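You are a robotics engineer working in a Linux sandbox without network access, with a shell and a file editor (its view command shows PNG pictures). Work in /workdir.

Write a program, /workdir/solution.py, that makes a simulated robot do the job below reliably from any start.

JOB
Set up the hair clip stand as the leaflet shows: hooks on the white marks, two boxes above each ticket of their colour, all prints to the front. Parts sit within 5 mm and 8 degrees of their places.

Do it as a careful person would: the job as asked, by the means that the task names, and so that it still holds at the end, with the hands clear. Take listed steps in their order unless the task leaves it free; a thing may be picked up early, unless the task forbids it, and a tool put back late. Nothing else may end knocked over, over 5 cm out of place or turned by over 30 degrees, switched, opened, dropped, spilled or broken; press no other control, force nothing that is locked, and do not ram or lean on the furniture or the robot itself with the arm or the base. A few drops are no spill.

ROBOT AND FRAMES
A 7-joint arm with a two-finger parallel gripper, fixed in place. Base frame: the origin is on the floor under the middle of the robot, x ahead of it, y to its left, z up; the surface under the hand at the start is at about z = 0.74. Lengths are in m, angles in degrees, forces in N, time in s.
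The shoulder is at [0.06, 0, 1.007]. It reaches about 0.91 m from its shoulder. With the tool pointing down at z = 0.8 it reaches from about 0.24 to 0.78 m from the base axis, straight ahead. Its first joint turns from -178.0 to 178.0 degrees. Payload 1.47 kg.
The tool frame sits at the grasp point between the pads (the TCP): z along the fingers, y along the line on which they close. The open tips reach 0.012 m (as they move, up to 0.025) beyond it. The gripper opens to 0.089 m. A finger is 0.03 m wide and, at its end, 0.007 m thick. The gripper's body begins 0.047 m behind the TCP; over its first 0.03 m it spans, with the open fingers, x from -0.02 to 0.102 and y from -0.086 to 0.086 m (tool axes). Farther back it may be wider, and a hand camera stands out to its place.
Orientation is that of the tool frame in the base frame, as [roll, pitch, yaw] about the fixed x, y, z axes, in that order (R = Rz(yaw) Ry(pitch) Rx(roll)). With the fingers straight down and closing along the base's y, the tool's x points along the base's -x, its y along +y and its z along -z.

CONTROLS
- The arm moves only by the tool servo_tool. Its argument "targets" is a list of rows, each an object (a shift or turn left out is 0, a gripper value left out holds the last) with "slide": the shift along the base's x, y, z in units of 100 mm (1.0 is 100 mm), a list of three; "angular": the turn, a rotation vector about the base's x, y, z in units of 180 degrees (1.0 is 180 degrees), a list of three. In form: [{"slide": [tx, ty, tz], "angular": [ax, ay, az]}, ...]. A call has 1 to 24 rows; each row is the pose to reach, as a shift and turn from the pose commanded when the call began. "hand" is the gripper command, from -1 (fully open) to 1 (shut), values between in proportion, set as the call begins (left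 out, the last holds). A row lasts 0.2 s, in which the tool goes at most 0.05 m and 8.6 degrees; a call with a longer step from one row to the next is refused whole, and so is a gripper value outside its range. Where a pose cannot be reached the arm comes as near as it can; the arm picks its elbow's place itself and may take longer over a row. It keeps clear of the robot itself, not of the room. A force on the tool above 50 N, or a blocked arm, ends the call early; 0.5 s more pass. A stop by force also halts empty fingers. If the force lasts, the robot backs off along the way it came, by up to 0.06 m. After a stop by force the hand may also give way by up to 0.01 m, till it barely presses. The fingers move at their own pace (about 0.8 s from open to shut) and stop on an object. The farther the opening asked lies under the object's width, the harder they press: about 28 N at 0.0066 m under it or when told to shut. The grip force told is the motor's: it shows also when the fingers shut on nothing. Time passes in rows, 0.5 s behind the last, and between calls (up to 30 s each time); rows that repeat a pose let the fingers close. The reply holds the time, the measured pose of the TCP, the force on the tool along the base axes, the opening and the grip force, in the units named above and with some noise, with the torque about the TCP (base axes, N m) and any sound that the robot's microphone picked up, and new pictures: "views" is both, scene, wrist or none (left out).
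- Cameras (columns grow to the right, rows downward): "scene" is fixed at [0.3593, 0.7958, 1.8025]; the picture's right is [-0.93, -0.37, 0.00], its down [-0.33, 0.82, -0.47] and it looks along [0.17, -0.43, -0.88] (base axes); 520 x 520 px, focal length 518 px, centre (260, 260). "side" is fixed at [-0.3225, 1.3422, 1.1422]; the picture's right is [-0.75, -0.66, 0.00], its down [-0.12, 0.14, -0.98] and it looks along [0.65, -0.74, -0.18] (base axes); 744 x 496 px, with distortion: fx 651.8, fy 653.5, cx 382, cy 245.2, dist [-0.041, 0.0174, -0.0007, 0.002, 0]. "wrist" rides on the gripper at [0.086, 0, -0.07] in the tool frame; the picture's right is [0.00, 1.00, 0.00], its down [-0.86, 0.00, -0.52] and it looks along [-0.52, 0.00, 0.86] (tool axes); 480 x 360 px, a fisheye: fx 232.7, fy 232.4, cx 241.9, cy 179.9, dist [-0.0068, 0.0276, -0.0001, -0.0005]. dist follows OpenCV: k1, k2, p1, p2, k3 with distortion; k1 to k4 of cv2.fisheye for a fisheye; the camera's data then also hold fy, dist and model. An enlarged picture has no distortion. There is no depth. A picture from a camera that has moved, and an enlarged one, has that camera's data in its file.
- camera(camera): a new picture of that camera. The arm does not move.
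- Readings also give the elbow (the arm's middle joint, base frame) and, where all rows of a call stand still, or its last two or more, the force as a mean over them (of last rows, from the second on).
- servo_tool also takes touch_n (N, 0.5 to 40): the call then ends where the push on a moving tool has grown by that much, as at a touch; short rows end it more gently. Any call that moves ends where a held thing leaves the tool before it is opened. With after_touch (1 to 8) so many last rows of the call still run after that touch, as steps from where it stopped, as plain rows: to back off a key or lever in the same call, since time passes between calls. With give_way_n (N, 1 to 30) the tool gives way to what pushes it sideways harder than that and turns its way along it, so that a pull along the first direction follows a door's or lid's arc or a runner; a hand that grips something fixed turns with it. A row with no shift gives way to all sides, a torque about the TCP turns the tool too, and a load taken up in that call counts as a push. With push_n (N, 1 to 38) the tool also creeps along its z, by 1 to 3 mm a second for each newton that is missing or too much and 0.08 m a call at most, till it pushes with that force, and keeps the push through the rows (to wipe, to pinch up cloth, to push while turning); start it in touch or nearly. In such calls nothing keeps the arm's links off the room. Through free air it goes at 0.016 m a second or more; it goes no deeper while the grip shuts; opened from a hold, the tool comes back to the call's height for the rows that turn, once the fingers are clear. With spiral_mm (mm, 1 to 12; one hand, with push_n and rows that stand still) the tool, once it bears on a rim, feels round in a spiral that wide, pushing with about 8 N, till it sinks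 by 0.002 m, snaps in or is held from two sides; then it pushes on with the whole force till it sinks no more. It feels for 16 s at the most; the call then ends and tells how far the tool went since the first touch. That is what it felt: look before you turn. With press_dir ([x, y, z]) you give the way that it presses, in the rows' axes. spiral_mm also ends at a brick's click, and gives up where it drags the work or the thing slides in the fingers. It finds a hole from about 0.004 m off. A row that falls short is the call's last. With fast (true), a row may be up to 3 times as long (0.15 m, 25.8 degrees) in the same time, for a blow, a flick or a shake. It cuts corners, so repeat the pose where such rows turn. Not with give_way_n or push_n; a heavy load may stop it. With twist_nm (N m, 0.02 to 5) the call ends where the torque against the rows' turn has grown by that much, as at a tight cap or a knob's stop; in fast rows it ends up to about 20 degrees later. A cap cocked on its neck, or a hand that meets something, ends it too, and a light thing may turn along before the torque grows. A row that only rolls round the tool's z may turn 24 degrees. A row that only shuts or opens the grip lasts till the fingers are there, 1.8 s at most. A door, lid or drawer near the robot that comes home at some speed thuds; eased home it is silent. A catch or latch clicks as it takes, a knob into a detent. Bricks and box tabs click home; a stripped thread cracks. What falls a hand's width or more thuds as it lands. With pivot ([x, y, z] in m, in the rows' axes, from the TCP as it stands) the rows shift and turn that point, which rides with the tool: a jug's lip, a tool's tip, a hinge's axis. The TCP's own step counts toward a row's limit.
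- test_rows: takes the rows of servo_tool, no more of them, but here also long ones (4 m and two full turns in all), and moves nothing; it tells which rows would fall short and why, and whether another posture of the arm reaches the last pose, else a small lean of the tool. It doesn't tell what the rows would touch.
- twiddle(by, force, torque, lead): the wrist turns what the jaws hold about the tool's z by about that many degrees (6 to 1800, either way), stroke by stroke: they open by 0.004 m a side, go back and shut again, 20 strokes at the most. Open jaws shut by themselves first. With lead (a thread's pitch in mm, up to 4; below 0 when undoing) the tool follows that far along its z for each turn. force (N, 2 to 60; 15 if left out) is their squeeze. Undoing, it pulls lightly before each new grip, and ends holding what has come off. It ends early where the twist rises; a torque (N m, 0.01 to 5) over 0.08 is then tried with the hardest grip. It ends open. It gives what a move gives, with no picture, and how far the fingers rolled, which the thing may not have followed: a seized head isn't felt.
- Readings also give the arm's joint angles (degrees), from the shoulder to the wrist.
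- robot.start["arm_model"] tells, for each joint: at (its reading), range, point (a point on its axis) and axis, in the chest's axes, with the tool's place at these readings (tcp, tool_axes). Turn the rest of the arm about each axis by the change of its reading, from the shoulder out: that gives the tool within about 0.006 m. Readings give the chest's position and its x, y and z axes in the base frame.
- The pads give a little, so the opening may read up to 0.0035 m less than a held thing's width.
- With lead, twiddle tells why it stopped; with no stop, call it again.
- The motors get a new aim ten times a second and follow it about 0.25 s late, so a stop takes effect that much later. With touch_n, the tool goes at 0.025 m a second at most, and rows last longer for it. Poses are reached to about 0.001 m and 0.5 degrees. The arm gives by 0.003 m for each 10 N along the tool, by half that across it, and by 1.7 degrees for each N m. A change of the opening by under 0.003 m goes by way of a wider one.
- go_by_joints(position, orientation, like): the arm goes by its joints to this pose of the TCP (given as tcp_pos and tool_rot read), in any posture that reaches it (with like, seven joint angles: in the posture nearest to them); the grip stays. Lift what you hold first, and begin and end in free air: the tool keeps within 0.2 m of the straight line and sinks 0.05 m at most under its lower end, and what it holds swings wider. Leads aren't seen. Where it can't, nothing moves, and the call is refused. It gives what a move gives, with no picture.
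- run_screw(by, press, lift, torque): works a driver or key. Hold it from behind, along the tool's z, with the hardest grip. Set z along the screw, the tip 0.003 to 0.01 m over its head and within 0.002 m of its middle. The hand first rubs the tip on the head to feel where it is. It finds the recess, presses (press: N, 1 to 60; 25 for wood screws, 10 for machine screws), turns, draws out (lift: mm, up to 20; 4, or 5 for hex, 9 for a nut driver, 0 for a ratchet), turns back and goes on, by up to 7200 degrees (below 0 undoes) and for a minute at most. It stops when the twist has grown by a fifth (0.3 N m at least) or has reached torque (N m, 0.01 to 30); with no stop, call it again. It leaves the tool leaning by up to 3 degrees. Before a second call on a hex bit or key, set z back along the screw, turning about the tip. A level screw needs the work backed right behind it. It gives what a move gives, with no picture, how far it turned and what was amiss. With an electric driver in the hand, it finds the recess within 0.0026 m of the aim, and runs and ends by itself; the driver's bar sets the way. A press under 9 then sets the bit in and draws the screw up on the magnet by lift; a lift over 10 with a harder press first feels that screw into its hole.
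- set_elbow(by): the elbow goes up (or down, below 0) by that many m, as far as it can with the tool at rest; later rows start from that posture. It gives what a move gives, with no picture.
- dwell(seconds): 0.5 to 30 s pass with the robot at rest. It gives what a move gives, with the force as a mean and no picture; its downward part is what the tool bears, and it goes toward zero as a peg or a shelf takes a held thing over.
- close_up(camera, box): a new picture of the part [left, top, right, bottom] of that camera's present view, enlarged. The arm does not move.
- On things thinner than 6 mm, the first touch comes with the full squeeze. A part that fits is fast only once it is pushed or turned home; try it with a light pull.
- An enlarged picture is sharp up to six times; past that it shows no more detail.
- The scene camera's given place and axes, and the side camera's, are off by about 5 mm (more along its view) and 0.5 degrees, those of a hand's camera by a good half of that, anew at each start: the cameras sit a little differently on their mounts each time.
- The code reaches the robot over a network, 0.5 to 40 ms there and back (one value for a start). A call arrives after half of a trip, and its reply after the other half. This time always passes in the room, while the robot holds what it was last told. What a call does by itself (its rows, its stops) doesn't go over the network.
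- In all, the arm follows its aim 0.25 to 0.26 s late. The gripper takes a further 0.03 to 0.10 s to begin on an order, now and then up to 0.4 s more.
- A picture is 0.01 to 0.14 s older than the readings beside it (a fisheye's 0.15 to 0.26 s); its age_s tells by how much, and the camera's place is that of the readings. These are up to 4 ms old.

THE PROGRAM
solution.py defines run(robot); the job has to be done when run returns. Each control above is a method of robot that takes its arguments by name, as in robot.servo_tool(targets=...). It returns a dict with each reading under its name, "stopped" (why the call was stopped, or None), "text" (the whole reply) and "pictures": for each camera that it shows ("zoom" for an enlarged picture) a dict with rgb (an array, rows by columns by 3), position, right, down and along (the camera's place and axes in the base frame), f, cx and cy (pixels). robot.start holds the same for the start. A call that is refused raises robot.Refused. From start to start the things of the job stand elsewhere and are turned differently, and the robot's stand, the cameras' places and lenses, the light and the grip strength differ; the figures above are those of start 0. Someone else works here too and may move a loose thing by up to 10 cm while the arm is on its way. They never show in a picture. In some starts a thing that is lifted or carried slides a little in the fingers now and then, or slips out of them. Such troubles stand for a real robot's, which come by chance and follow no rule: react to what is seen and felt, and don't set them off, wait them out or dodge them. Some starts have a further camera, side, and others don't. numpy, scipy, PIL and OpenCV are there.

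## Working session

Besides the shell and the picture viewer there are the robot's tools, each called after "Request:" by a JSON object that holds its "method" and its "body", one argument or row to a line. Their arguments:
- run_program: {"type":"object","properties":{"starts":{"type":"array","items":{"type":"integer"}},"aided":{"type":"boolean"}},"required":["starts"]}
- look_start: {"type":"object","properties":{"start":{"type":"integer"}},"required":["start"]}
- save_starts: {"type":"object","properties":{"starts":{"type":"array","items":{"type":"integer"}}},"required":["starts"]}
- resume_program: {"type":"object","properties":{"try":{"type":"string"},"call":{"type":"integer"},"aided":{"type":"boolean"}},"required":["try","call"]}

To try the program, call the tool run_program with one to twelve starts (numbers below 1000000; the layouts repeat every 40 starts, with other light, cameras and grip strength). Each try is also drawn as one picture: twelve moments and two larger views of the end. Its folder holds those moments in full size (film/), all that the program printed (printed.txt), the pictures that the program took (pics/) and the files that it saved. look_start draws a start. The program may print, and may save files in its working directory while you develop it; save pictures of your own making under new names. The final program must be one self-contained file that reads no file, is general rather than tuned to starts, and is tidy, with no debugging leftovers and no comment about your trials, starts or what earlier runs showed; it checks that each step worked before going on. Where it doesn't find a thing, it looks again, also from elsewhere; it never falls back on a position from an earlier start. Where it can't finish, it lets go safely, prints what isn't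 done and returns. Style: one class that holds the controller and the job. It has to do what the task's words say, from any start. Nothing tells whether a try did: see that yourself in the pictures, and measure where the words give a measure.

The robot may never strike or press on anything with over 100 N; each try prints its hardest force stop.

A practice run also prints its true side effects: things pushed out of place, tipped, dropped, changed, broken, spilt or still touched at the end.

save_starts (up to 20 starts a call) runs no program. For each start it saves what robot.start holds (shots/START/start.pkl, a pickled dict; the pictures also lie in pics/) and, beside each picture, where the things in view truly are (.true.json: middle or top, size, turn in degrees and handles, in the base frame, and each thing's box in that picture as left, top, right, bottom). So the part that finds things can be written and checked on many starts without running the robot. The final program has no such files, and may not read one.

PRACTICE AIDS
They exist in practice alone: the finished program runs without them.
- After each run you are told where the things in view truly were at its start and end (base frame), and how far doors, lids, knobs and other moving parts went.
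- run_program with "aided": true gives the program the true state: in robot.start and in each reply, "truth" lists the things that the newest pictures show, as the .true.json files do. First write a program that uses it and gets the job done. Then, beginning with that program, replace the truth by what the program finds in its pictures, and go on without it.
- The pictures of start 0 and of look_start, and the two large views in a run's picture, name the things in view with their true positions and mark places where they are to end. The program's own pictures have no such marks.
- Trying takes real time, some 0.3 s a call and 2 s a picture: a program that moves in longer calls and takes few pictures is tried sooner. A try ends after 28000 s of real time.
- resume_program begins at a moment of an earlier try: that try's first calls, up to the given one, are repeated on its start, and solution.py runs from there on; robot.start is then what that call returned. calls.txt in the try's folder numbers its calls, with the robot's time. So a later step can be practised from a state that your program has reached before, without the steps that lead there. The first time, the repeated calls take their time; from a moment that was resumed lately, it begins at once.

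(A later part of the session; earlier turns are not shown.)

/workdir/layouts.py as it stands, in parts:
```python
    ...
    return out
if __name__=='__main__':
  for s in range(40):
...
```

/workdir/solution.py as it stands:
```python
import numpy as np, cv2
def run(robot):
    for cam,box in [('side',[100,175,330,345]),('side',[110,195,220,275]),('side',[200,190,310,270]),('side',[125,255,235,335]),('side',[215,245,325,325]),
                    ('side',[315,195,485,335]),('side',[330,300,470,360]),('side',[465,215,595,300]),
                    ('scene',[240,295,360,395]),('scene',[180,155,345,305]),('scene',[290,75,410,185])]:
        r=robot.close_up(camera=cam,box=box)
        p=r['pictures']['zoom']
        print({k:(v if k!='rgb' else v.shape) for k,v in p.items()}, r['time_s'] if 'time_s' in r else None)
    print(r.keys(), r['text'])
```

View /workdir/v/a.png

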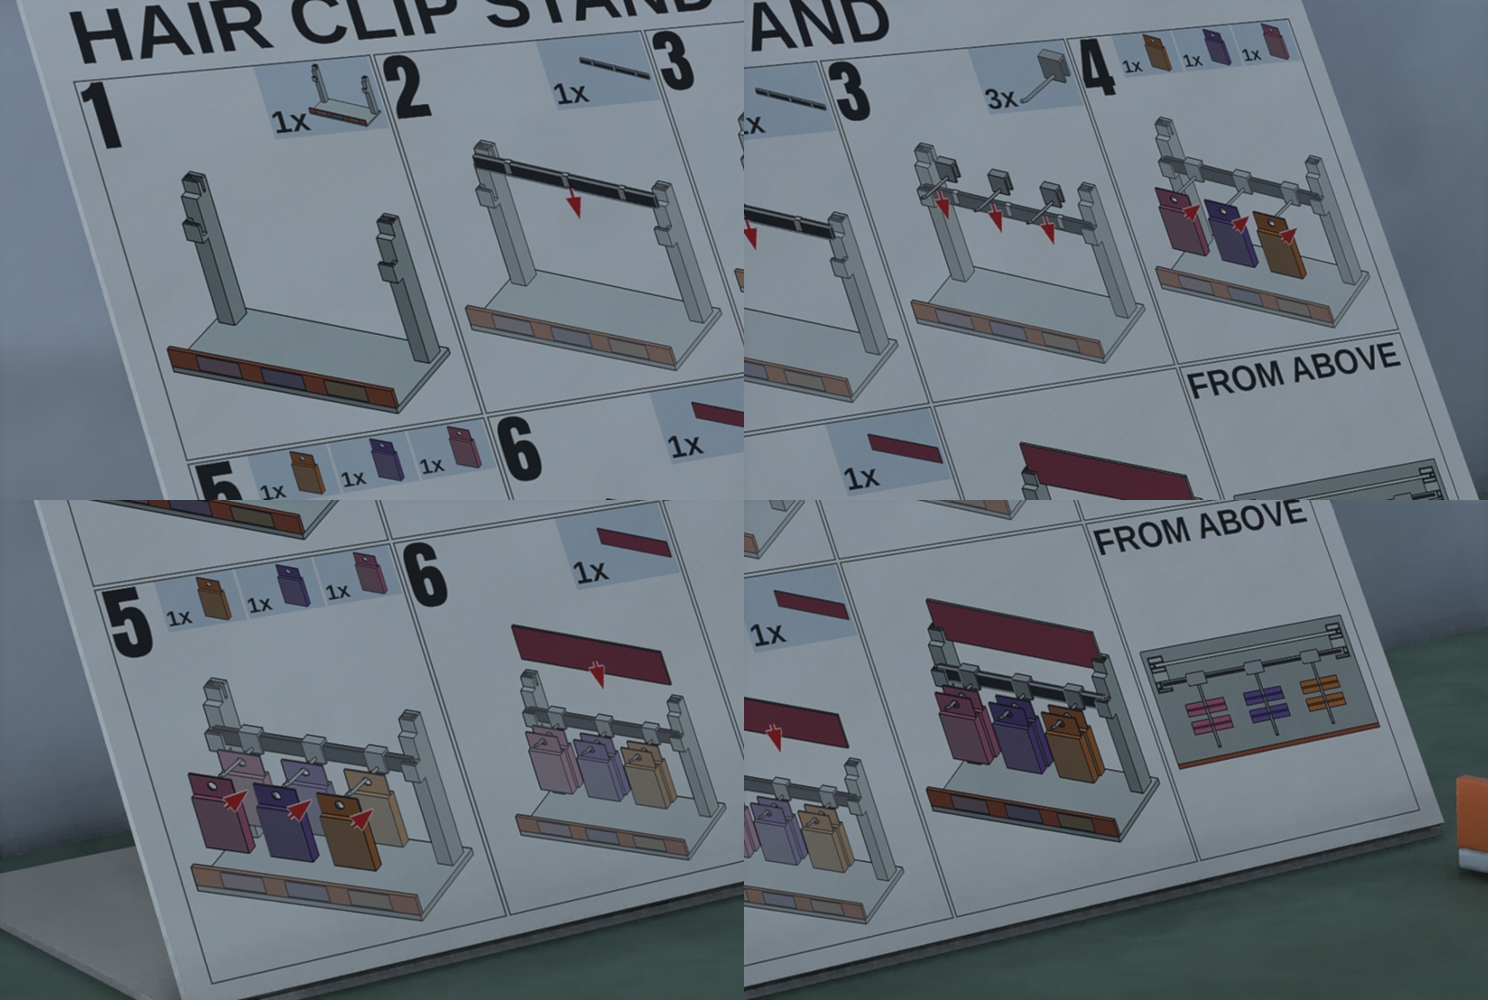

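View /workdir/v/b.png

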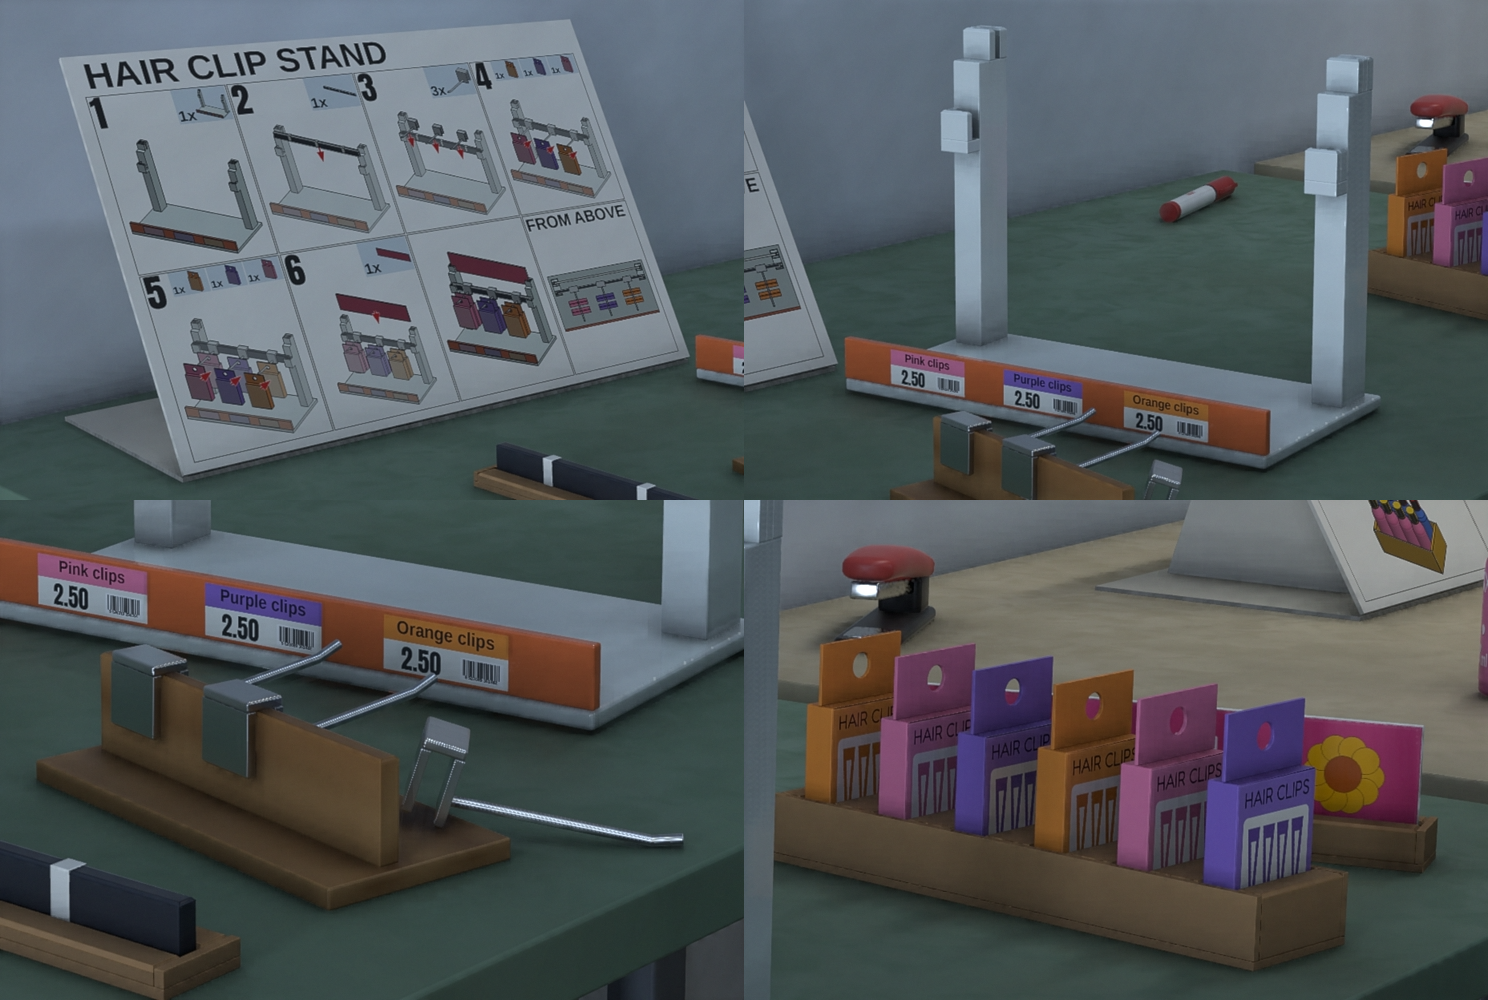

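View /workdir/v/c.png

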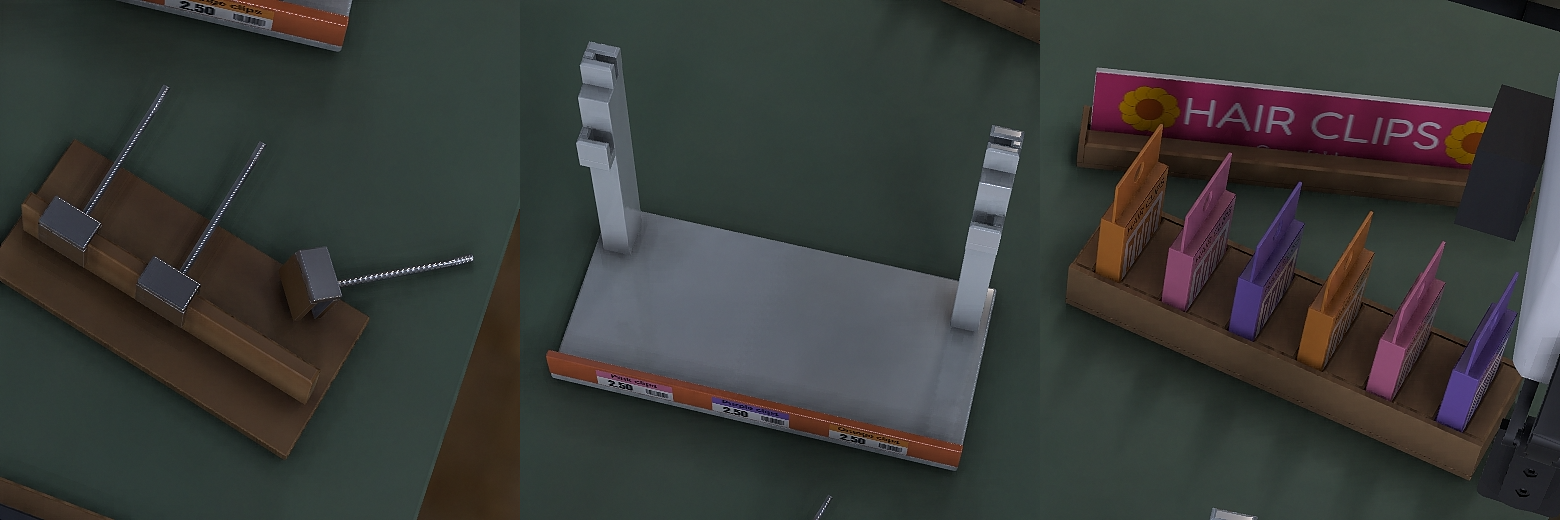

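```bash
mkdir -p /workdir/dev; cd /workdir; cat > dev/base.py <<'EOF'
import numpy as np, cv2, pickle, os, time
from scipy.spatial.transform import Rotation as Rot
def Rz(a): return Rot.from_euler('z',a,degrees=True).as_matrix()
def Ry(a): return Rot.from_euler('y',a,degrees=True).as_matrix()
def Rx(a): return Rot.from_euler('x',a,degrees=True).as_matrix()
DOWN=np.diag([-1.,1,-1])
class X:
    def __init__(s,robot):
        s.r=robot; s.take(robot.start); s.log=[]
        s.truth=robot.start.get('truth')
    def take(s,r):
        s.last=r
        if 'tcp_pos' in r:
            s.p=np.array(r['tcp_pos']); s.R=Rot.from_euler('xyz',r['tool_rot'],degrees=True).as_matrix(); s.st=r
        return r
    def go(s,p,R=None,step=0.04,**kw):
        R=s.R if R is None else R
        for it in range(4):
            d=np.array(p)-s.p; w=Rot.from_matrix(R@s.R.T).as_rotvec()
            n=max(1,int(np.ceil(max(np.linalg.norm(d)/step,np.degrees(np.linalg.norm(w))/8))))
            m=min(n,24)
            rows=[dict(slide=list(d*10*k/n),angular=list(w/np.pi*k/n)) for k in range(1,m+1)]
            r=s.take(s.r.servo_tool(targets=rows,**kw))
            if r['stopped']: print('STOP',r['text']); break
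            if m==n: break
        print('go',np.round(p,4),'err',np.round((s.p-p)*1000,1),np.round(np.degrees(Rot.from_matrix(s.R@R.T).as_rotvec()),2),r['joint angles'])
        return r
    def grip(s,h):
        return s.take(s.r.servo_tool(targets=[{}],hand=h))
    def keep(s,tag,pic):
        s.log.append(dict(tag=tag,pic=pic,p=s.p.copy(),R=s.R.copy(),opening=s.st['opening']))
    def shot(s,tag):
        r=s.r.camera(camera='wrist'); s.w=r['pictures']['wrist']; s.keep(tag,s.w); return r
    def zoom(s,tag,box):
        r=s.r.close_up(camera='wrist',box=[float(b) for b in box]); s.keep(tag,r['pictures']['zoom']); return r
    def zoom_at(s,tag,P,half):
        c=s.R.T@(np.array(P)-s.p)-np.array([0.086,0,-0.07])
        x,y,z=c[1],-0.8556*c[0]-0.5177*c[2],-0.5177*c[0]+0.8556*c[2]
        rr=np.hypot(x,y); th=np.arctan2(rr,z); u=242+232.7*th*x/max(rr,1e-9); v=180+232.5*th*y/max(rr,1e-9)
        h=max(40,232*half/np.linalg.norm(c))
        return s.zoom(tag,[max(0,u-h),max(0,v-h*.75),min(480,u+h),min(360,v+h*.75)])
    def view(s,P,az,tilt,dist):
        """camera looks at P; az: yaw of the way it looks; tilt: from straight down"""
        R=Rz(az)@Ry(-(tilt-31.2))@DOWN
        along=R@np.array([-0.5177,0,0.8556])
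        return np.array(P)-along*dist-R@np.array([0.086,0,-0.07]),R
    def save(s,name): pickle.dump(s.log,open(name,'wb'))
EOF
cat dev/base.py > solution.py; cat >> solution.py <<'EOF'
def run(robot):
    print(os.getcwd(), os.listdir('.'), os.cpu_count())
    x=X(robot)
    S=np.array([0.575,0.263,0.74]); RS=Rz(-172)
    L=lambda *a:S+RS@np.array(a)
    x.shot('start')
    x.zoom('fingers',[0,0,480,360])
    print(robot.test_rows(targets=[dict(slide=[5,0,0])])['text'])
    print(robot.test_rows(targets=[dict(angular=[0,0,1])])['text'])
    print(robot.test_rows(targets=[dict(angular=[0,0,-1])])['text'])
    print(robot.test_rows(targets=[dict(angular=[0,0,-.5])]))
    for i,(az,tilt,d) in enumerate([(0,10,0.32),(-82,31,0.30),(-82,55,0.33),(-130,40,0.3),(-30,45,0.3),(40,40,0.3),(98,35,0.3)]):
        x.go(*x.view(L(0,0.04,0.17),az,tilt,d))
        x.shot('stand%d'%i)
        x.zoom_at('stand%d_all'%i,L(0,0.02,0.12),0.22)
        x.zoom_at('stand%d_l'%i,L(-0.135,0.04,0.19),0.06)
        x.zoom_at('stand%d_r'%i,L(0.135,0.04,0.19),0.06)
    x.save('log.pkl')
EOF
```

```text
(no output)
```

Request:
{"method": "run_program", "body": {
  "starts": [0]
}}

```text
start 0: the program ran to its end; ended at 16 s after 41 calls; force stops 0; side effects: none; picture: runs/005_start0/film.png
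truly, at the start (base frame, m): peg stand middle [0.575, 0.263, 0.85], turned -172.0 degrees; hook bar middle [0.502, 0.601, 0.755], turned 2.0 degrees; header sign middle [0.517, -0.244, 0.775], turned -166.0 degrees; bar hook middle [0.358, 0.424, 0.752], turned -54.0 degrees; hair clip box middle [0.417, -0.094, 0.794], turned -98.0 degrees; hair clip box middle [0.548, -0.112, 0.794], turned -98.0 degrees; bar hook middle [0.442, 0.439, 0.773], turned -11.0 degrees; hair clip box middle [0.373, -0.088, 0.794], turned -98.0 degrees; hair clip box middle [0.504, -0.106, 0.794], turned -98.0 degrees; bar hook middle [0.496, 0.429, 0.773], turned -11.0 degrees; hair clip box middle [0.461, -0.1, 0.794], turned -98.0 degrees; hair clip box middle [0.591, -0.118, 0.794], turned -98.0 degrees
truly, at the end (base frame, m): peg stand middle [0.575, 0.263, 0.85], turned -172.0 degrees; hook bar middle [0.502, 0.601, 0.755], turned 2.0 degrees; header sign middle [0.517, -0.244, 0.775], turned -166.0 degrees; bar hook middle [0.358, 0.424, 0.752], turned -54.0 degrees; hair clip box middle [0.417, -0.094, 0.794], turned -98.0 degrees; hair clip box middle [0.548, -0.112, 0.794], turned -98.0 degrees; bar hook middle [0.442, 0.439, 0.773], turned -11.0 degrees; hair clip box middle [0.373, -0.088, 0.794], turned -98.0 degrees; hair clip box middle [0.504, -0.106, 0.794], turned -98.0 degrees; bar hook middle [0.496, 0.429, 0.773], turned -11.0 degrees; hair clip box middle [0.461, -0.1, 0.794], turned -98.0 degrees; hair clip box middle [0.591, -0.118, 0.794], turned -98.0 degrees; slotted carton middle [0.482, -0.103, 0.756], turned -98.0 degrees
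/workdir/runs/005_start0 ['.link', 'solution.py', 'printed.txt', 'pics'] 2
would fall short: row 1 (row 1: the arm is stretched; short by 0.193 m and 0.0 degrees; no clear posture reaches the last pose from here)
would fall short: row 1 (row 1: joint 1, 7 at its end (1 is at the shoulder); short by 0.002 m and 69.0 degrees; another posture of the arm reaches the last pose)
every row is in reach
{'stopped': None, 'text': 'every row is in reach', 'every row is in reach': '', 'pictures': {}}
go [0.58   0.2234 1.1288] err [-35.1  -6.1  -3.4] [ 0.2  -3.    0.23] [25.5, 44.4, -19.6, 24.3, 21.6, 129.6, -159.7]
go [0.571  0.2914 1.0969] err [-0.8  1.2  1.5] [-0.1  -0.01 -0.4 ] [49.3, 28.3, -31.2, 60.6, 14.3, 94.5, -75.2]
go [0.5578 0.3851 1.0701] err [  6.4 -40.5  11.9] [10.68  1.61  0.07] [46.3, 50.3, -29.0, 24.8, 10.3, 112.7, -68.4]
go [0.643  0.2977 1.0839] err [-77.4  44.2  -3.2] [-4.11  1.33 46.86] [45.9, 50.6, -28.9, 24.4, 10.5, 113.0, -67.5]
go [0.4837 0.2793 1.0748] err [-2.2 -0.5  0.5] [ 0.03 -0.14  0.12] [66.7, 0.4, -27.6, 100.8, -13.2, 74.0, -107.9]
go [0.5062 0.161  1.0839] err [1.1 1.3 0.4] [-0.22 -0.05 -0.43] [107.4, -33.9, -68.0, 106.2, -32.0, 79.6, -175.1]
go [0.5919 0.1427 1.0917] err [-55.2  11.1  -5.6] [  2.91  -1.06 -37.24] [154.5, -90.3, -37.1, 91.7, -90.0, 136.2, -175.1]
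```

```bash
cd /workdir; cat > dev/mont.py <<'EOF'
import sys,pickle,cv2,numpy as np
def mont(ims,cols,out,w=None):
    H=max(i.shape[0] for i in ims); W=max(i.shape[1] for i in ims)
    ims=[cv2.copyMakeBorder(i,0,H-i.shape[0],0,W-i.shape[1],0) for i in ims]
    while len(ims)%cols: ims.append(ims[0]*0)
    M=np.vstack([np.hstack(ims[i:i+cols]) for i in range(0,len(ims),cols)])
    if w: M=cv2.resize(M,(w,int(M.shape[0]*w/M.shape[1])),interpolation=cv2.INTER_AREA)
    cv2.imwrite(out,M)
if __name__=='__main__':
    log=pickle.load(open(sys.argv[1],'rb')); a,b=int(sys.argv[2]),int(sys.argv[3]); cols=int(sys.argv[4]) if len(sys.argv)>4 else 4
    ims=[]
    for i,e in list(enumerate(log))[a:b]:
        im=e['pic']['rgb'][:,:,::-1].copy(); cv2.putText(im,f"{i} {e['tag']}",(3,14),0,0.5,(0,255,255),1); ims.append(im)
    mont(ims,cols,'v/m.png')
EOF
python3 dev/mont.py runs/005_start0/log.pkl 2 14; python3 -c "
import pickle
for e in pickle.load(open('runs/005_start0/log.pkl','rb'))[:6]: print(e['tag'],{k:(v if k!='rgb' else v.shape) for k,v in e['pic'].items()},e['p'])
"; cat runs/005_start0/calls.txt | head -12 | cut -c1-200; cat runs/005_start0/.link 2>/dev/null | head -3
```

```text
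start {'position': array([0.2537, 0.1955, 1.1897]), 'right': array([-1.1e-03,  1.0e+00, -1.0e-04]), 'down': array([0.8555, 0.001 , 0.5178]), 'along': array([ 5.178e-01,  5.000e-04, -8.555e-01]), 'f': 232.7, 'cx': 241.9, 'cy': 179.9, 'fy': 232.4, 'dist': array([-0.0068,  0.0276, -0.0001, -0.0005]), 'model': 'fisheye', 'age_s': 0.235, 'rgb': (360, 480, 3)} [0.3399 0.1948 1.1195]
fingers {'position': array([0.2537, 0.1955, 1.1897]), 'right': array([-1.1e-03,  1.0e+00, -1.0e-04]), 'down': array([0.8556, 0.001 , 0.5178]), 'along': array([ 5.178e-01,  5.000e-04, -8.556e-01]), 'f': 111.9, 'cx': 239.8, 'cy': 239.8, 'age_s': 0.242, 'rgb': (480, 480, 3)} [0.3399 0.1948 1.1195]
stand0 {'position': array([0.4849, 0.217 , 1.2188]), 'right': array([-0.0051,  1.    ,  0.0029]), 'down': array([0.9745, 0.0043, 0.2246]), 'along': array([ 0.2246,  0.004 , -0.9745]), 'f': 232.7, 'cx': 241.9, 'cy': 179.9, 'fy': 232.4, 'dist': array([-0.0068,  0.0276, -0.0001, -0.0005]), 'model': 'fisheye', 'age_s': 0.23, 'rgb': (360, 480, 3)} [0.5449 0.2173 1.1254]
stand0_all {'position': array([0.4849, 0.2171, 1.2188]), 'right': array([-0.0051,  1.    ,  0.0029]), 'down': array([0.9745, 0.0043, 0.2244]), 'along': array([ 0.2244,  0.004 , -0.9745]), 'f': 326.4, 'cx': 204.6, 'cy': 226.9, 'age_s': 0.237, 'rgb': (480, 480, 3)} [0.5449 0.2173 1.1254]
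stand0_l {'position': array([0.4849, 0.2171, 1.2187]), 'right': array([-0.0052,  1.    ,  0.0029]), 'down': array([0.9746, 0.0043, 0.2242]), 'along': array([ 0.2242,  0.004 , -0.9746]), 'f': 1222.0, 'cx': 145.5, 'cy': -363.2, 'age_s': 0.254, 'rgb': (480, 480, 3)} [0.5449 0.2173 1.1254]
stand0_r {'position': array([0.4849, 0.2171, 1.2187]), 'right': array([-0.0052,  1.    ,  0.0029]), 'down': array([0.9746, 0.0043, 0.2242]), 'along': array([ 0.2242,  0.004 , -0.9746]), 'f': 1045.8, 'cx': 293.9, 'cy': 648.6, 'age_s': 0.251, 'rgb': (480, 480, 3)} [0.5449 0.2173 1.1254]
1 0.1 s camera
2 0.1 s close_up
3 0.1 s test_rows
4 0.2 s test_rows
5 0.2 s test_rows
6 0.2 s test_rows
7 2.5 s servo_tool
8 2.6 s camera
9 2.6 s close_up
10 2.7 s close_up
11 2.7 s close_up
12 5.5 s servo_tool
```

View /workdir/v/m.png

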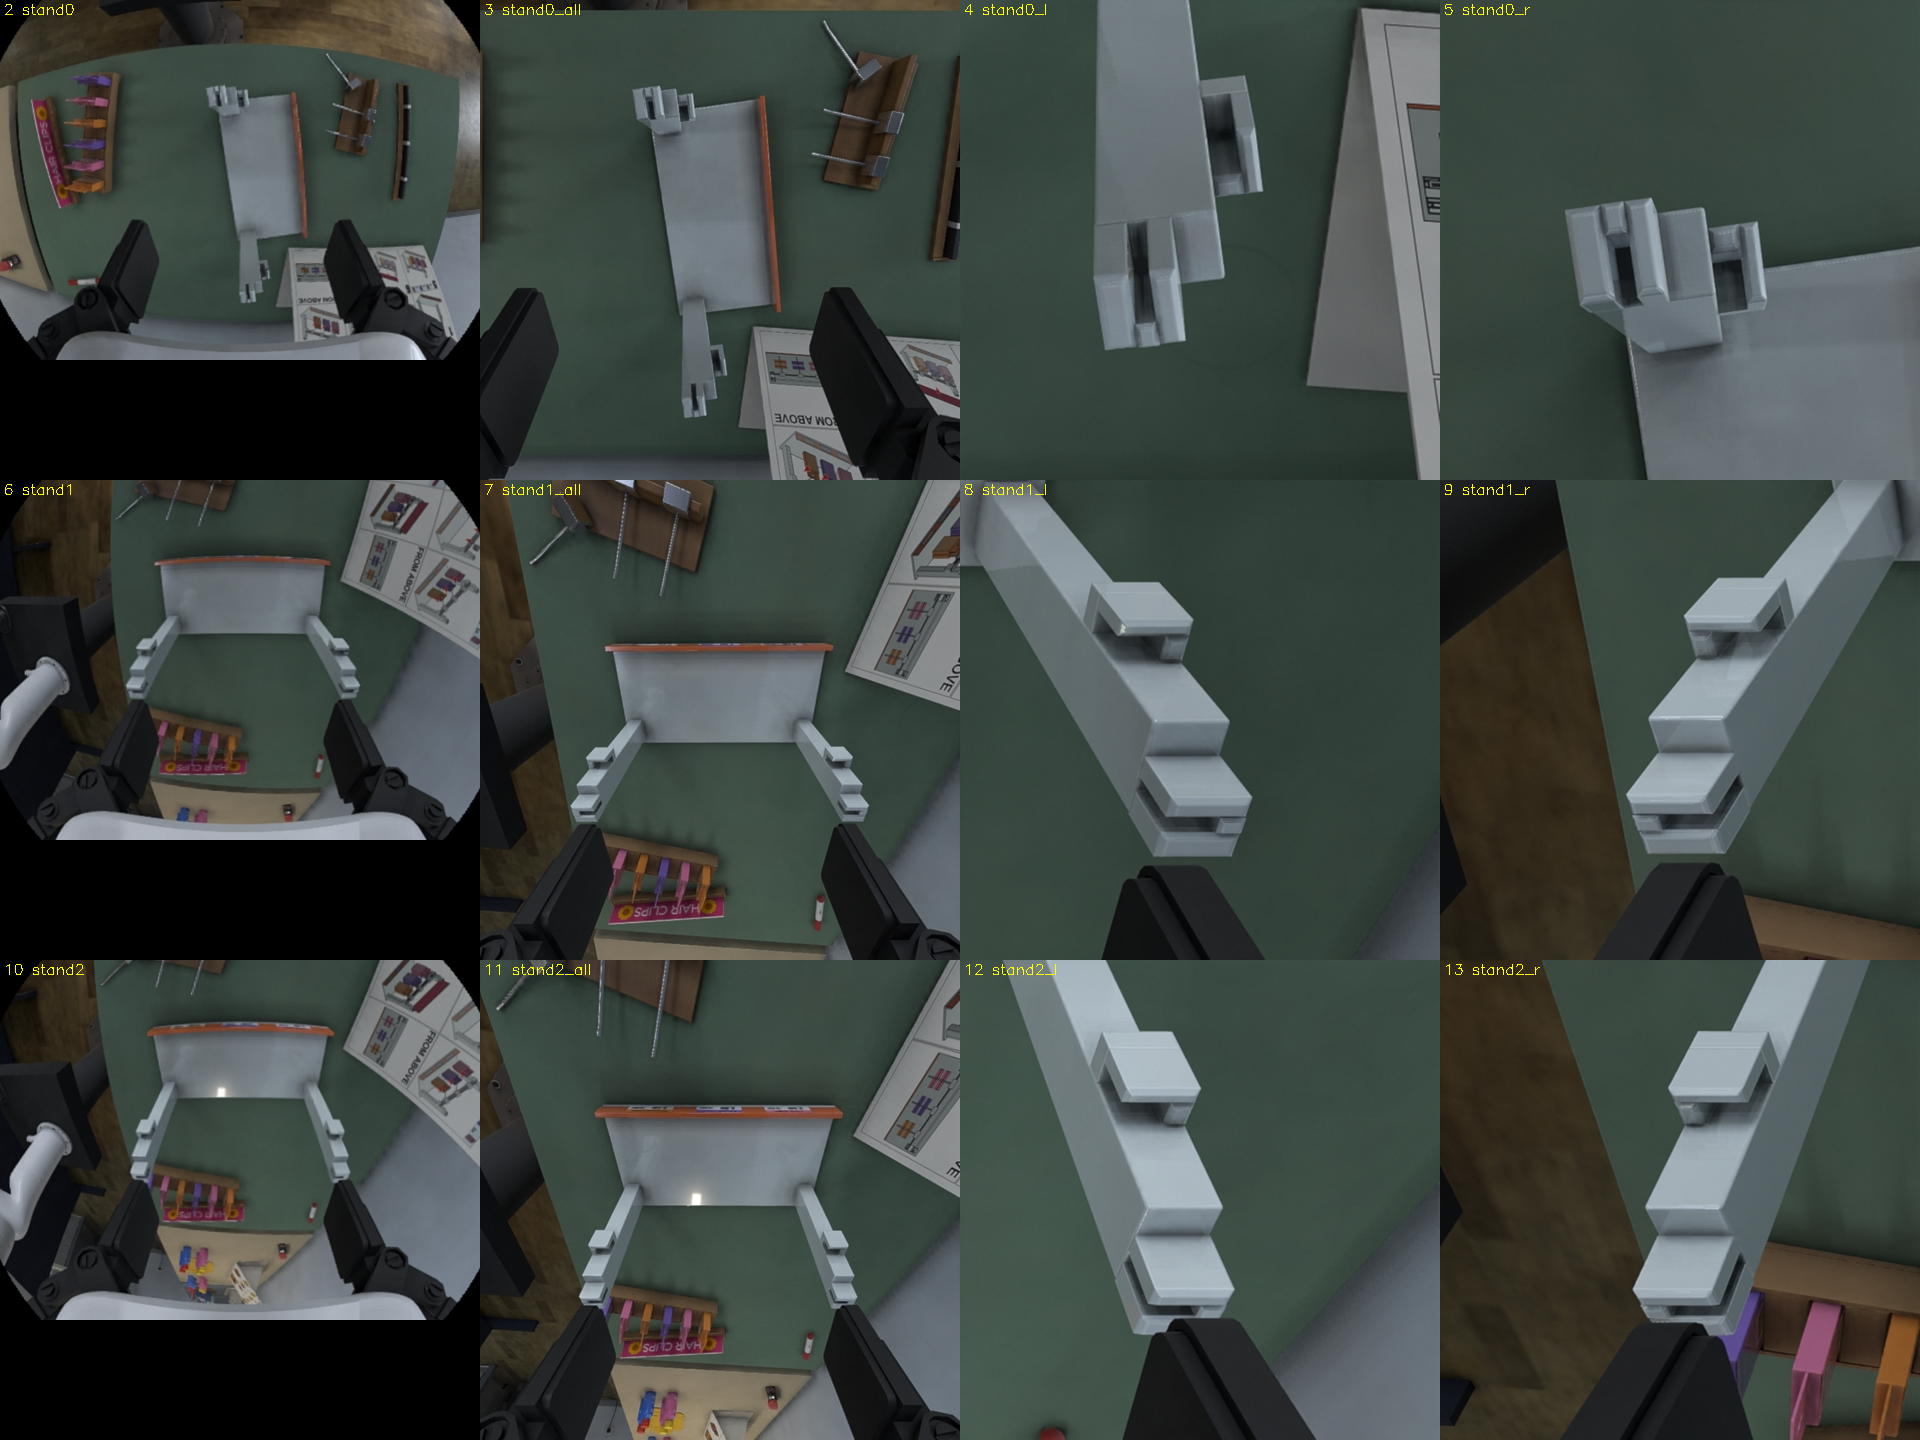

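```bash
cd /workdir; python3 dev/mont.py runs/005_start0/log.pkl 18 30; cat > dev/kin.py <<'EOF'
import numpy as np, pickle
from scipy.spatial.transform import Rotation as Rot
def rodr(a,t):
    x,y,z=a; K=np.array([[0,-z,y],[z,0,-x],[-y,x,0]]); return np.eye(3)+np.sin(t)*K+(1-np.cos(t))*K@K
def fk(m,q):
    R=np.eye(3); t=np.zeros(3); P=[];A=[]
    for a,p,d in zip(np.array(m['axis']),np.array(m['point']),np.radians(np.array(q)-m['at'])):
        a=a/np.linalg.norm(a)
        P.append(R@p+t);A.append(R@a)
        Q=rodr(a,d); t=R@(p-Q@p)+t; R=R@Q
    return R@m['tcp']+t, R@np.array(m['tool_axes']).T, np.array(P),np.array(A)
if __name__=='__main__':
    np.set_printoptions(precision=4,suppress=True)
    for s in (0,1,2):
        m=pickle.load(open(f'shots/{s}/start.pkl','rb'))['arm_model']
        p,R,P,A=fk(m,np.zeros(7)); print(p,R,P,A,m['range'],sep='\n')
    m=pickle.load(open(f'shots/0/start.pkl','rb'))['arm_model']
    for q in ([49.3, 28.3, -31.2, 60.6, 14.3, 94.5, -75.2],[107.4, -33.9, -68.0, 106.2, -32.0, 79.6, -175.1],[25.5, 44.4, -19.6, 24.3, 21.6, 129.6, -159.7]):
        print(fk(m,q)[0]+[0,0,1.007])
EOF
python3 dev/kin.py
```

```text
[-0.0412 -0.      0.8823]
[[-1.      0.     -0.0001]
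 [-0.     -1.     -0.0001]
 [-0.0001 -0.0001  1.    ]]
[[ 0.06    0.      0.    ]
 [ 0.06    0.      0.    ]
 [ 0.06   -0.      0.293 ]
 [ 0.1124  0.      0.293 ]
 [ 0.0349  0.      0.6355]
 [ 0.0349  0.      0.6355]
 [-0.0411 -0.      0.7325]]
[[ 0.      0.      1.    ]
 [-0.      1.      0.    ]
 [-0.0001 -0.      1.    ]
 [-0.      1.      0.0001]
 [-0.0001 -0.0001  1.    ]
 [ 0.      1.      0.0001]
 [-0.0001 -0.0001  1.    ]]
[[-175.0, 175.0], [-116.0, 118.0], [-175.0, 175.0], [-3.0, 181.0], [-175.0, 175.0], [-95.0, 178.0], [-175.0, 175.0]]
[-0.041  -0.0001  0.8824]
[[-1.     -0.0001  0.0001]
 [ 0.0001 -1.     -0.0001]
 [ 0.0001 -0.0001  1.    ]]
[[ 0.06    0.      0.    ]
 [ 0.06    0.      0.    ]
 [ 0.06   -0.      0.293 ]
 [ 0.1125  0.      0.293 ]
 [ 0.035   0.      0.6356]
 [ 0.035   0.      0.6356]
 [-0.041   0.      0.7326]]
[[ 0.      0.      1.    ]
 [ 0.      1.      0.    ]
 [ 0.      0.      1.    ]
 [ 0.0002  1.     -0.    ]
 [ 0.      0.0001  1.    ]
 [ 0.0001  1.     -0.    ]
 [ 0.0001 -0.0001  1.    ]]
[[-175.0, 175.0], [-116.0, 118.0], [-175.0, 175.0], [-3.0, 181.0], [-175.0, 175.0], [-95.0, 178.0], [-175.0, 175.0]]
[-0.0409  0.      0.8823]
[[-1.      0.0001  0.0001]
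 [-0.0001 -1.      0.0001]
 [ 0.0001  0.0001  1.    ]]
[[ 0.06    0.      0.    ]
 [ 0.06    0.      0.    ]
 [ 0.06    0.      0.293 ]
 [ 0.1125 -0.      0.293 ]
 [ 0.035  -0.      0.6355]
 [ 0.035  -0.      0.6355]
 [-0.0409 -0.      0.7325]]
[[ 0.      0.      1.    ]
 [-0.0001  1.      0.    ]
 [ 0.     -0.      1.    ]
 [-0.0002  1.     -0.    ]
 [ 0.0001  0.      1.    ]
 [-0.0001  1.     -0.0001]
 [ 0.0001  0.0001  1.    ]]
[[-175.0, 175.0], [-116.0, 118.0], [-175.0, 175.0], [-3.0, 181.0], [-175.0, 175.0], [-95.0, 178.0], [-175.0, 175.0]]
[0.5702 0.2921 1.0989]
[0.5069 0.1628 1.0843]
[0.545  0.2173 1.1246]
```

View /workdir/v/m.png

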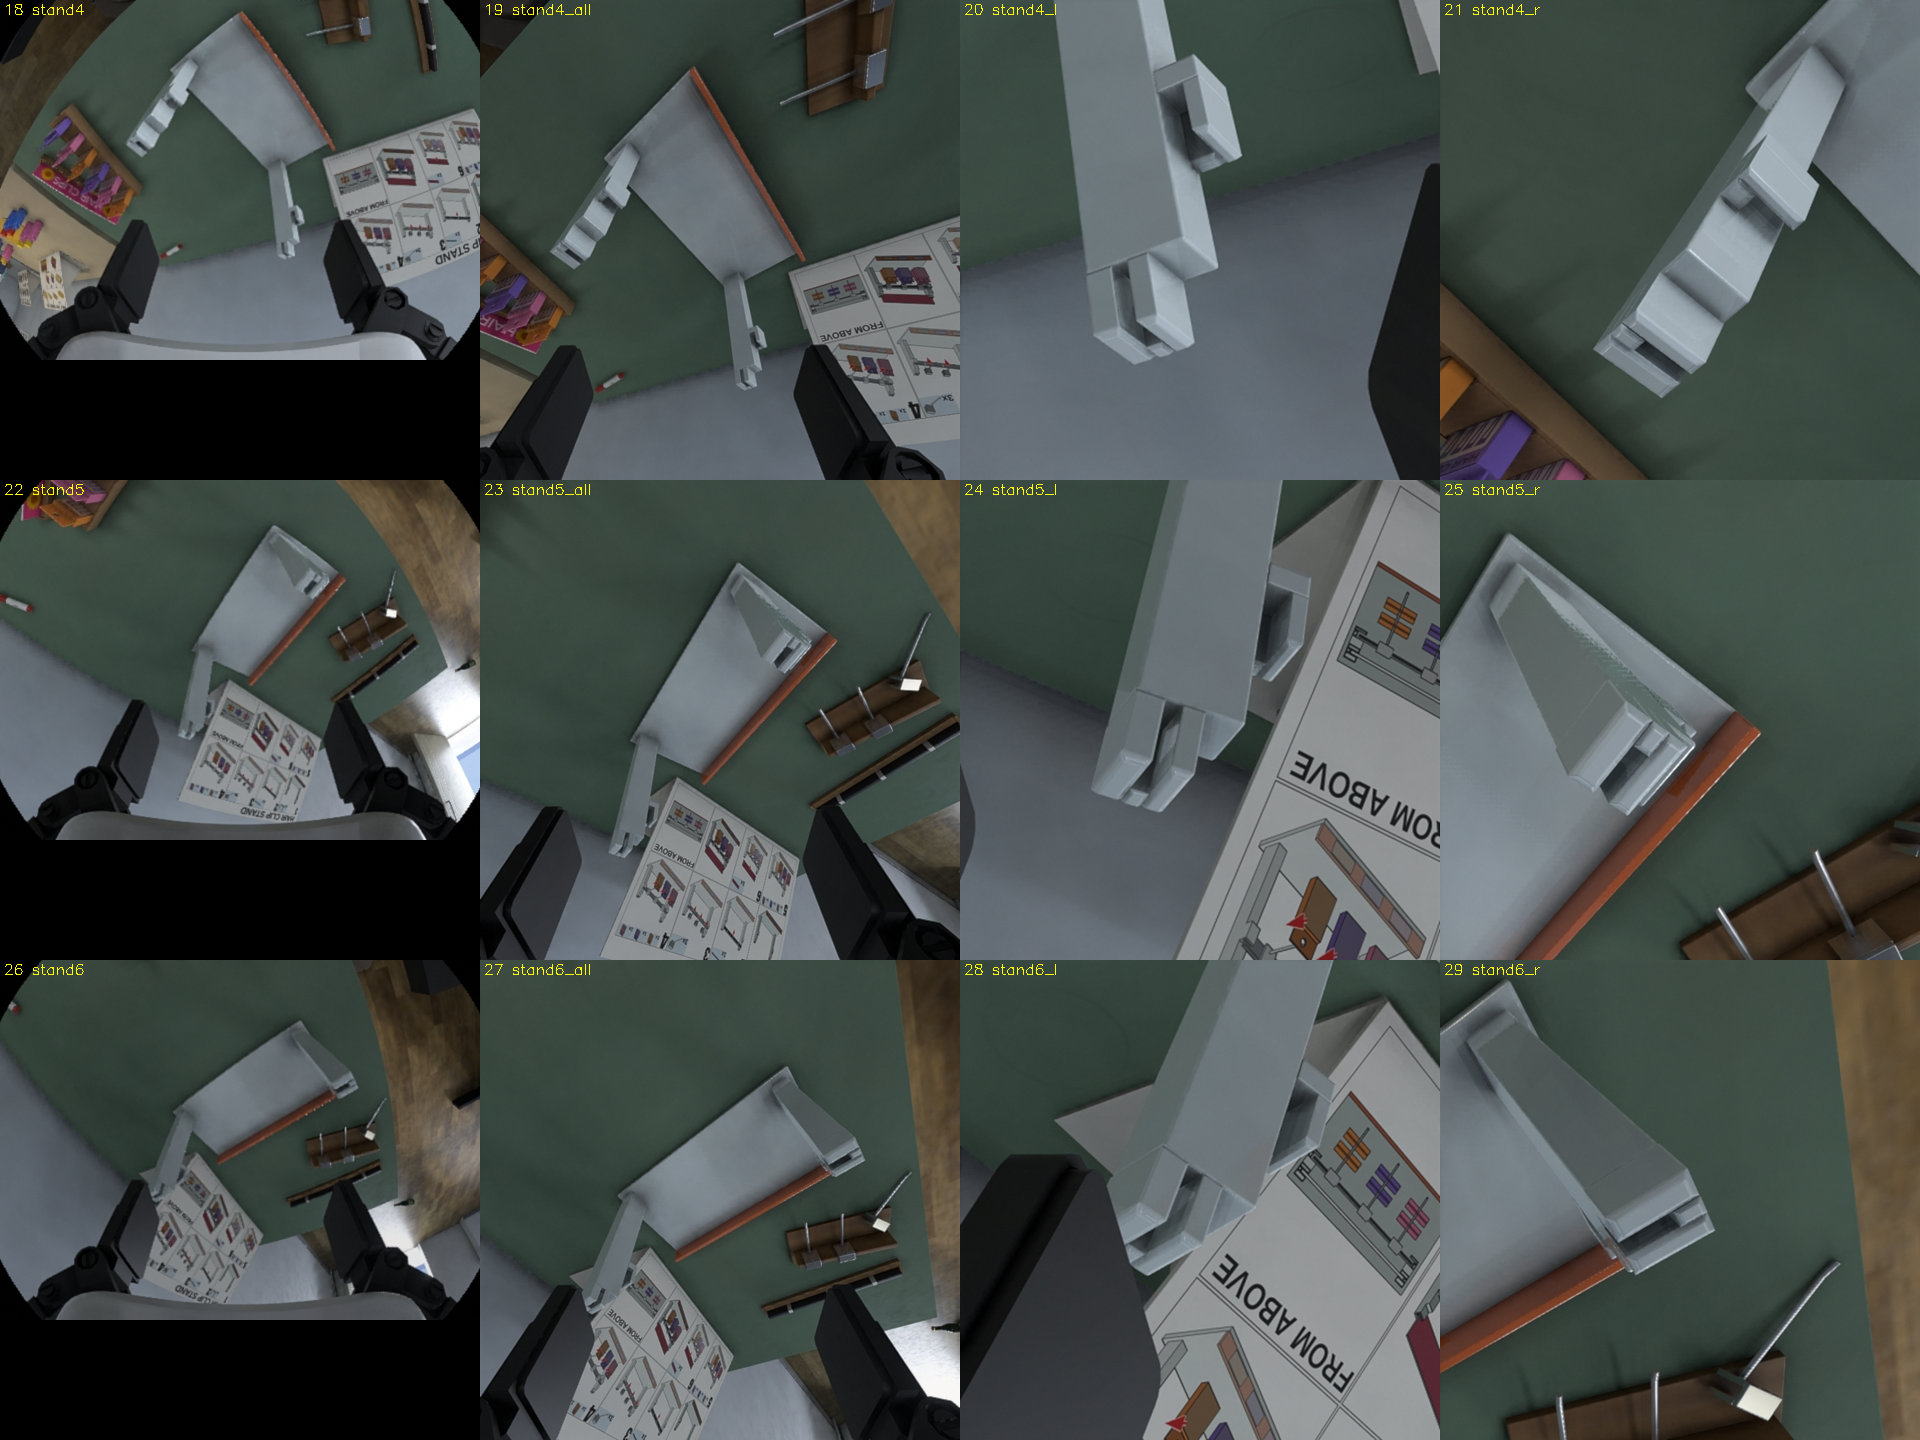

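```bash
cd /workdir; python3 - <<'EOF'
s=open('dev/base.py').read()
a=s.index("    def go(s"); b=s.index("    def grip(s")
s=s[:a]+'''    def split(s,R):
        M=R@DOWN.T
        z=M[:,2]; ax=np.cross([0,0,1],z); n=np.linalg.norm(ax)
        T=Rot.from_rotvec(ax/max(n,1e-9)*np.arctan2(n,z[2])).as_matrix()
        Y=T.T@M
        return np.degrees(np.arctan2(Y[1,0],Y[0,0])),Rot.from_matrix(T).as_rotvec()
    def go(s,p,R=None,step=0.04,**kw):
        R=s.R if R is None else R
        p=np.array(p,float)
        a0,t0=s.split(s.R); a1,t1=s.split(R)
        rad=lambda p:np.degrees(np.arctan2(p[1],p[0]-0.06))
        j7=s.st['joint angles'][6]
        d=(a1-a0+180)%360-180
        d=min((d,d-360,d+360),key=lambda d:max(abs(j7-d+rad(p)-rad(s.p))-185,0)*100+abs(d))
        p0=s.p.copy()
        n=max(1,int(np.ceil(max(np.linalg.norm(p-p0)/step,np.hypot(d,np.degrees(np.linalg.norm(t1-t0)))/7.5))))
        W=[(p0+(p-p0)*k/n,Rot.from_rotvec(t0+(t1-t0)*k/n).as_matrix()@Rz(a0+d*k/n)@DOWN) for k in range(1,n+1)]
        for i in range(0,n,22):
            rows=[dict(slide=list((q-s.p)*10),angular=list(Rot.from_matrix(Q@s.R.T).as_rotvec()/np.pi)) for q,Q in W[i:i+22]]
            r=s.take(s.r.servo_tool(targets=rows,**kw))
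            if r['stopped']: print('STOP',r['text']); break
        print('go',np.round(p,4),'err',np.round((s.p-p)*1000,1),np.round(np.degrees(Rot.from_matrix(s.R@R.T).as_rotvec()),2),r['joint angles'])
        return r
    def zoom_fixed(s,tag,cam,P,half):
        c=s.r.start['pictures'][cam]; d=np.array(P)-c['position']; z=d@c['along']
        u=c['cx']+c['f']*(d@c['right'])/z; v=c['cy']+c['f']*(d@c['down'])/z; h=c['f']*half/z
        r=s.r.close_up(camera=cam,box=[float(x) for x in (u-h,v-h*.7,u+h,v+h*.7)]); s.keep(tag,r['pictures']['zoom'])
'''+s[b:]
open('dev/base.py','w').write(s)
EOF
cat dev/base.py > solution.py; cat >> solution.py <<'EOF'
def run(robot):
    x=X(robot)
    # gripper
    G=np.array([0.2,0.62,1.0])
    for az in (-48.6,-138.6):
        x.go(G,Rz(az)@DOWN)
        for h in (-1,-0.26,0.3,0.64,1):
            x.grip(h); x.grip(h)
            x.zoom_fixed('grip %.4f'%x.st['opening'],'side',G+[0,0,0.06],0.16)
            if az>-100: x.zoom('w %.4f'%x.st['opening'],[122,180,362,360])
        x.grip(-1)
    # hooks
    H=np.array([0.442,0.439,0.775])
    for i,(az,tilt,d) in enumerate([(-11,10,0.2),(-11,40,0.2),(-56,31,0.18),(-101,31,0.18),(-101,55,0.2),(-146,40,0.18),(-191,40,0.2),(-236,35,0.2)]):
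        p,R=x.view(H,az,tilt,d)
        x.go(p,R)
        x.zoom_at('hk%d_all'%i,H,0.12)
        x.zoom_at('hk%d'%i,H,0.06)
    # bar
    H=np.array([0.502,0.601,0.755])
    x.go(x.p+[0,0,0.05])
    for i,(az,tilt,d) in enumerate([(2,31,0.22),(85,40,0.25)]):
        p,R=x.view(H,az,tilt,d)
        x.go(p,R)
        x.zoom_at('bar%d_all'%i,H,0.2)
        x.zoom_at('bar%d'%i,H-[0.1,0,0],0.06)
    # leaflet
    x.go([0.5,0.5,1.05])
    x.go([0.58,0.47,1.02],Rz(10)@Ry(-15)@DOWN)
    x.shot('leaf')
    x.zoom_at('leafz',[0.76,0.46,0.80],0.12)
    x.zoom_at('leafz',[0.75,0.45,0.79],0.06)
    x.go([0.4,0.1,1.08],Rz(-60)@DOWN)
    H=np.array([0.417,-0.094,0.81])
    for i,(az,tilt,d) in enumerate([(-98,10,0.2),(-98,50,0.2),(-140,35,0.2),(-188,35,0.2),(-50,40,0.2),(-15,50,0.2)]):
        p,R=x.view(H,az,tilt,d)
        x.go(p,R)
        x.zoom_at('box%d_all'%i,H,0.16)
        x.zoom_at('box%d'%i,[0.373,-0.088,0.81],0.06)
    H=np.array([0.517,-0.244,0.79])
    for i,(az,tilt,d) in enumerate([(-76,40,0.24),(-166,31,0.22)]):
        p,R=x.view(H,az,tilt,d)
        x.go(p,R)
        x.zoom_at('sign%d_all'%i,H,0.2)
        x.zoom_at('sign%d'%i,H-[0.12,0.03,0],0.06)
    x.save('log.pkl')
EOF
```

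```text
(no output)
```

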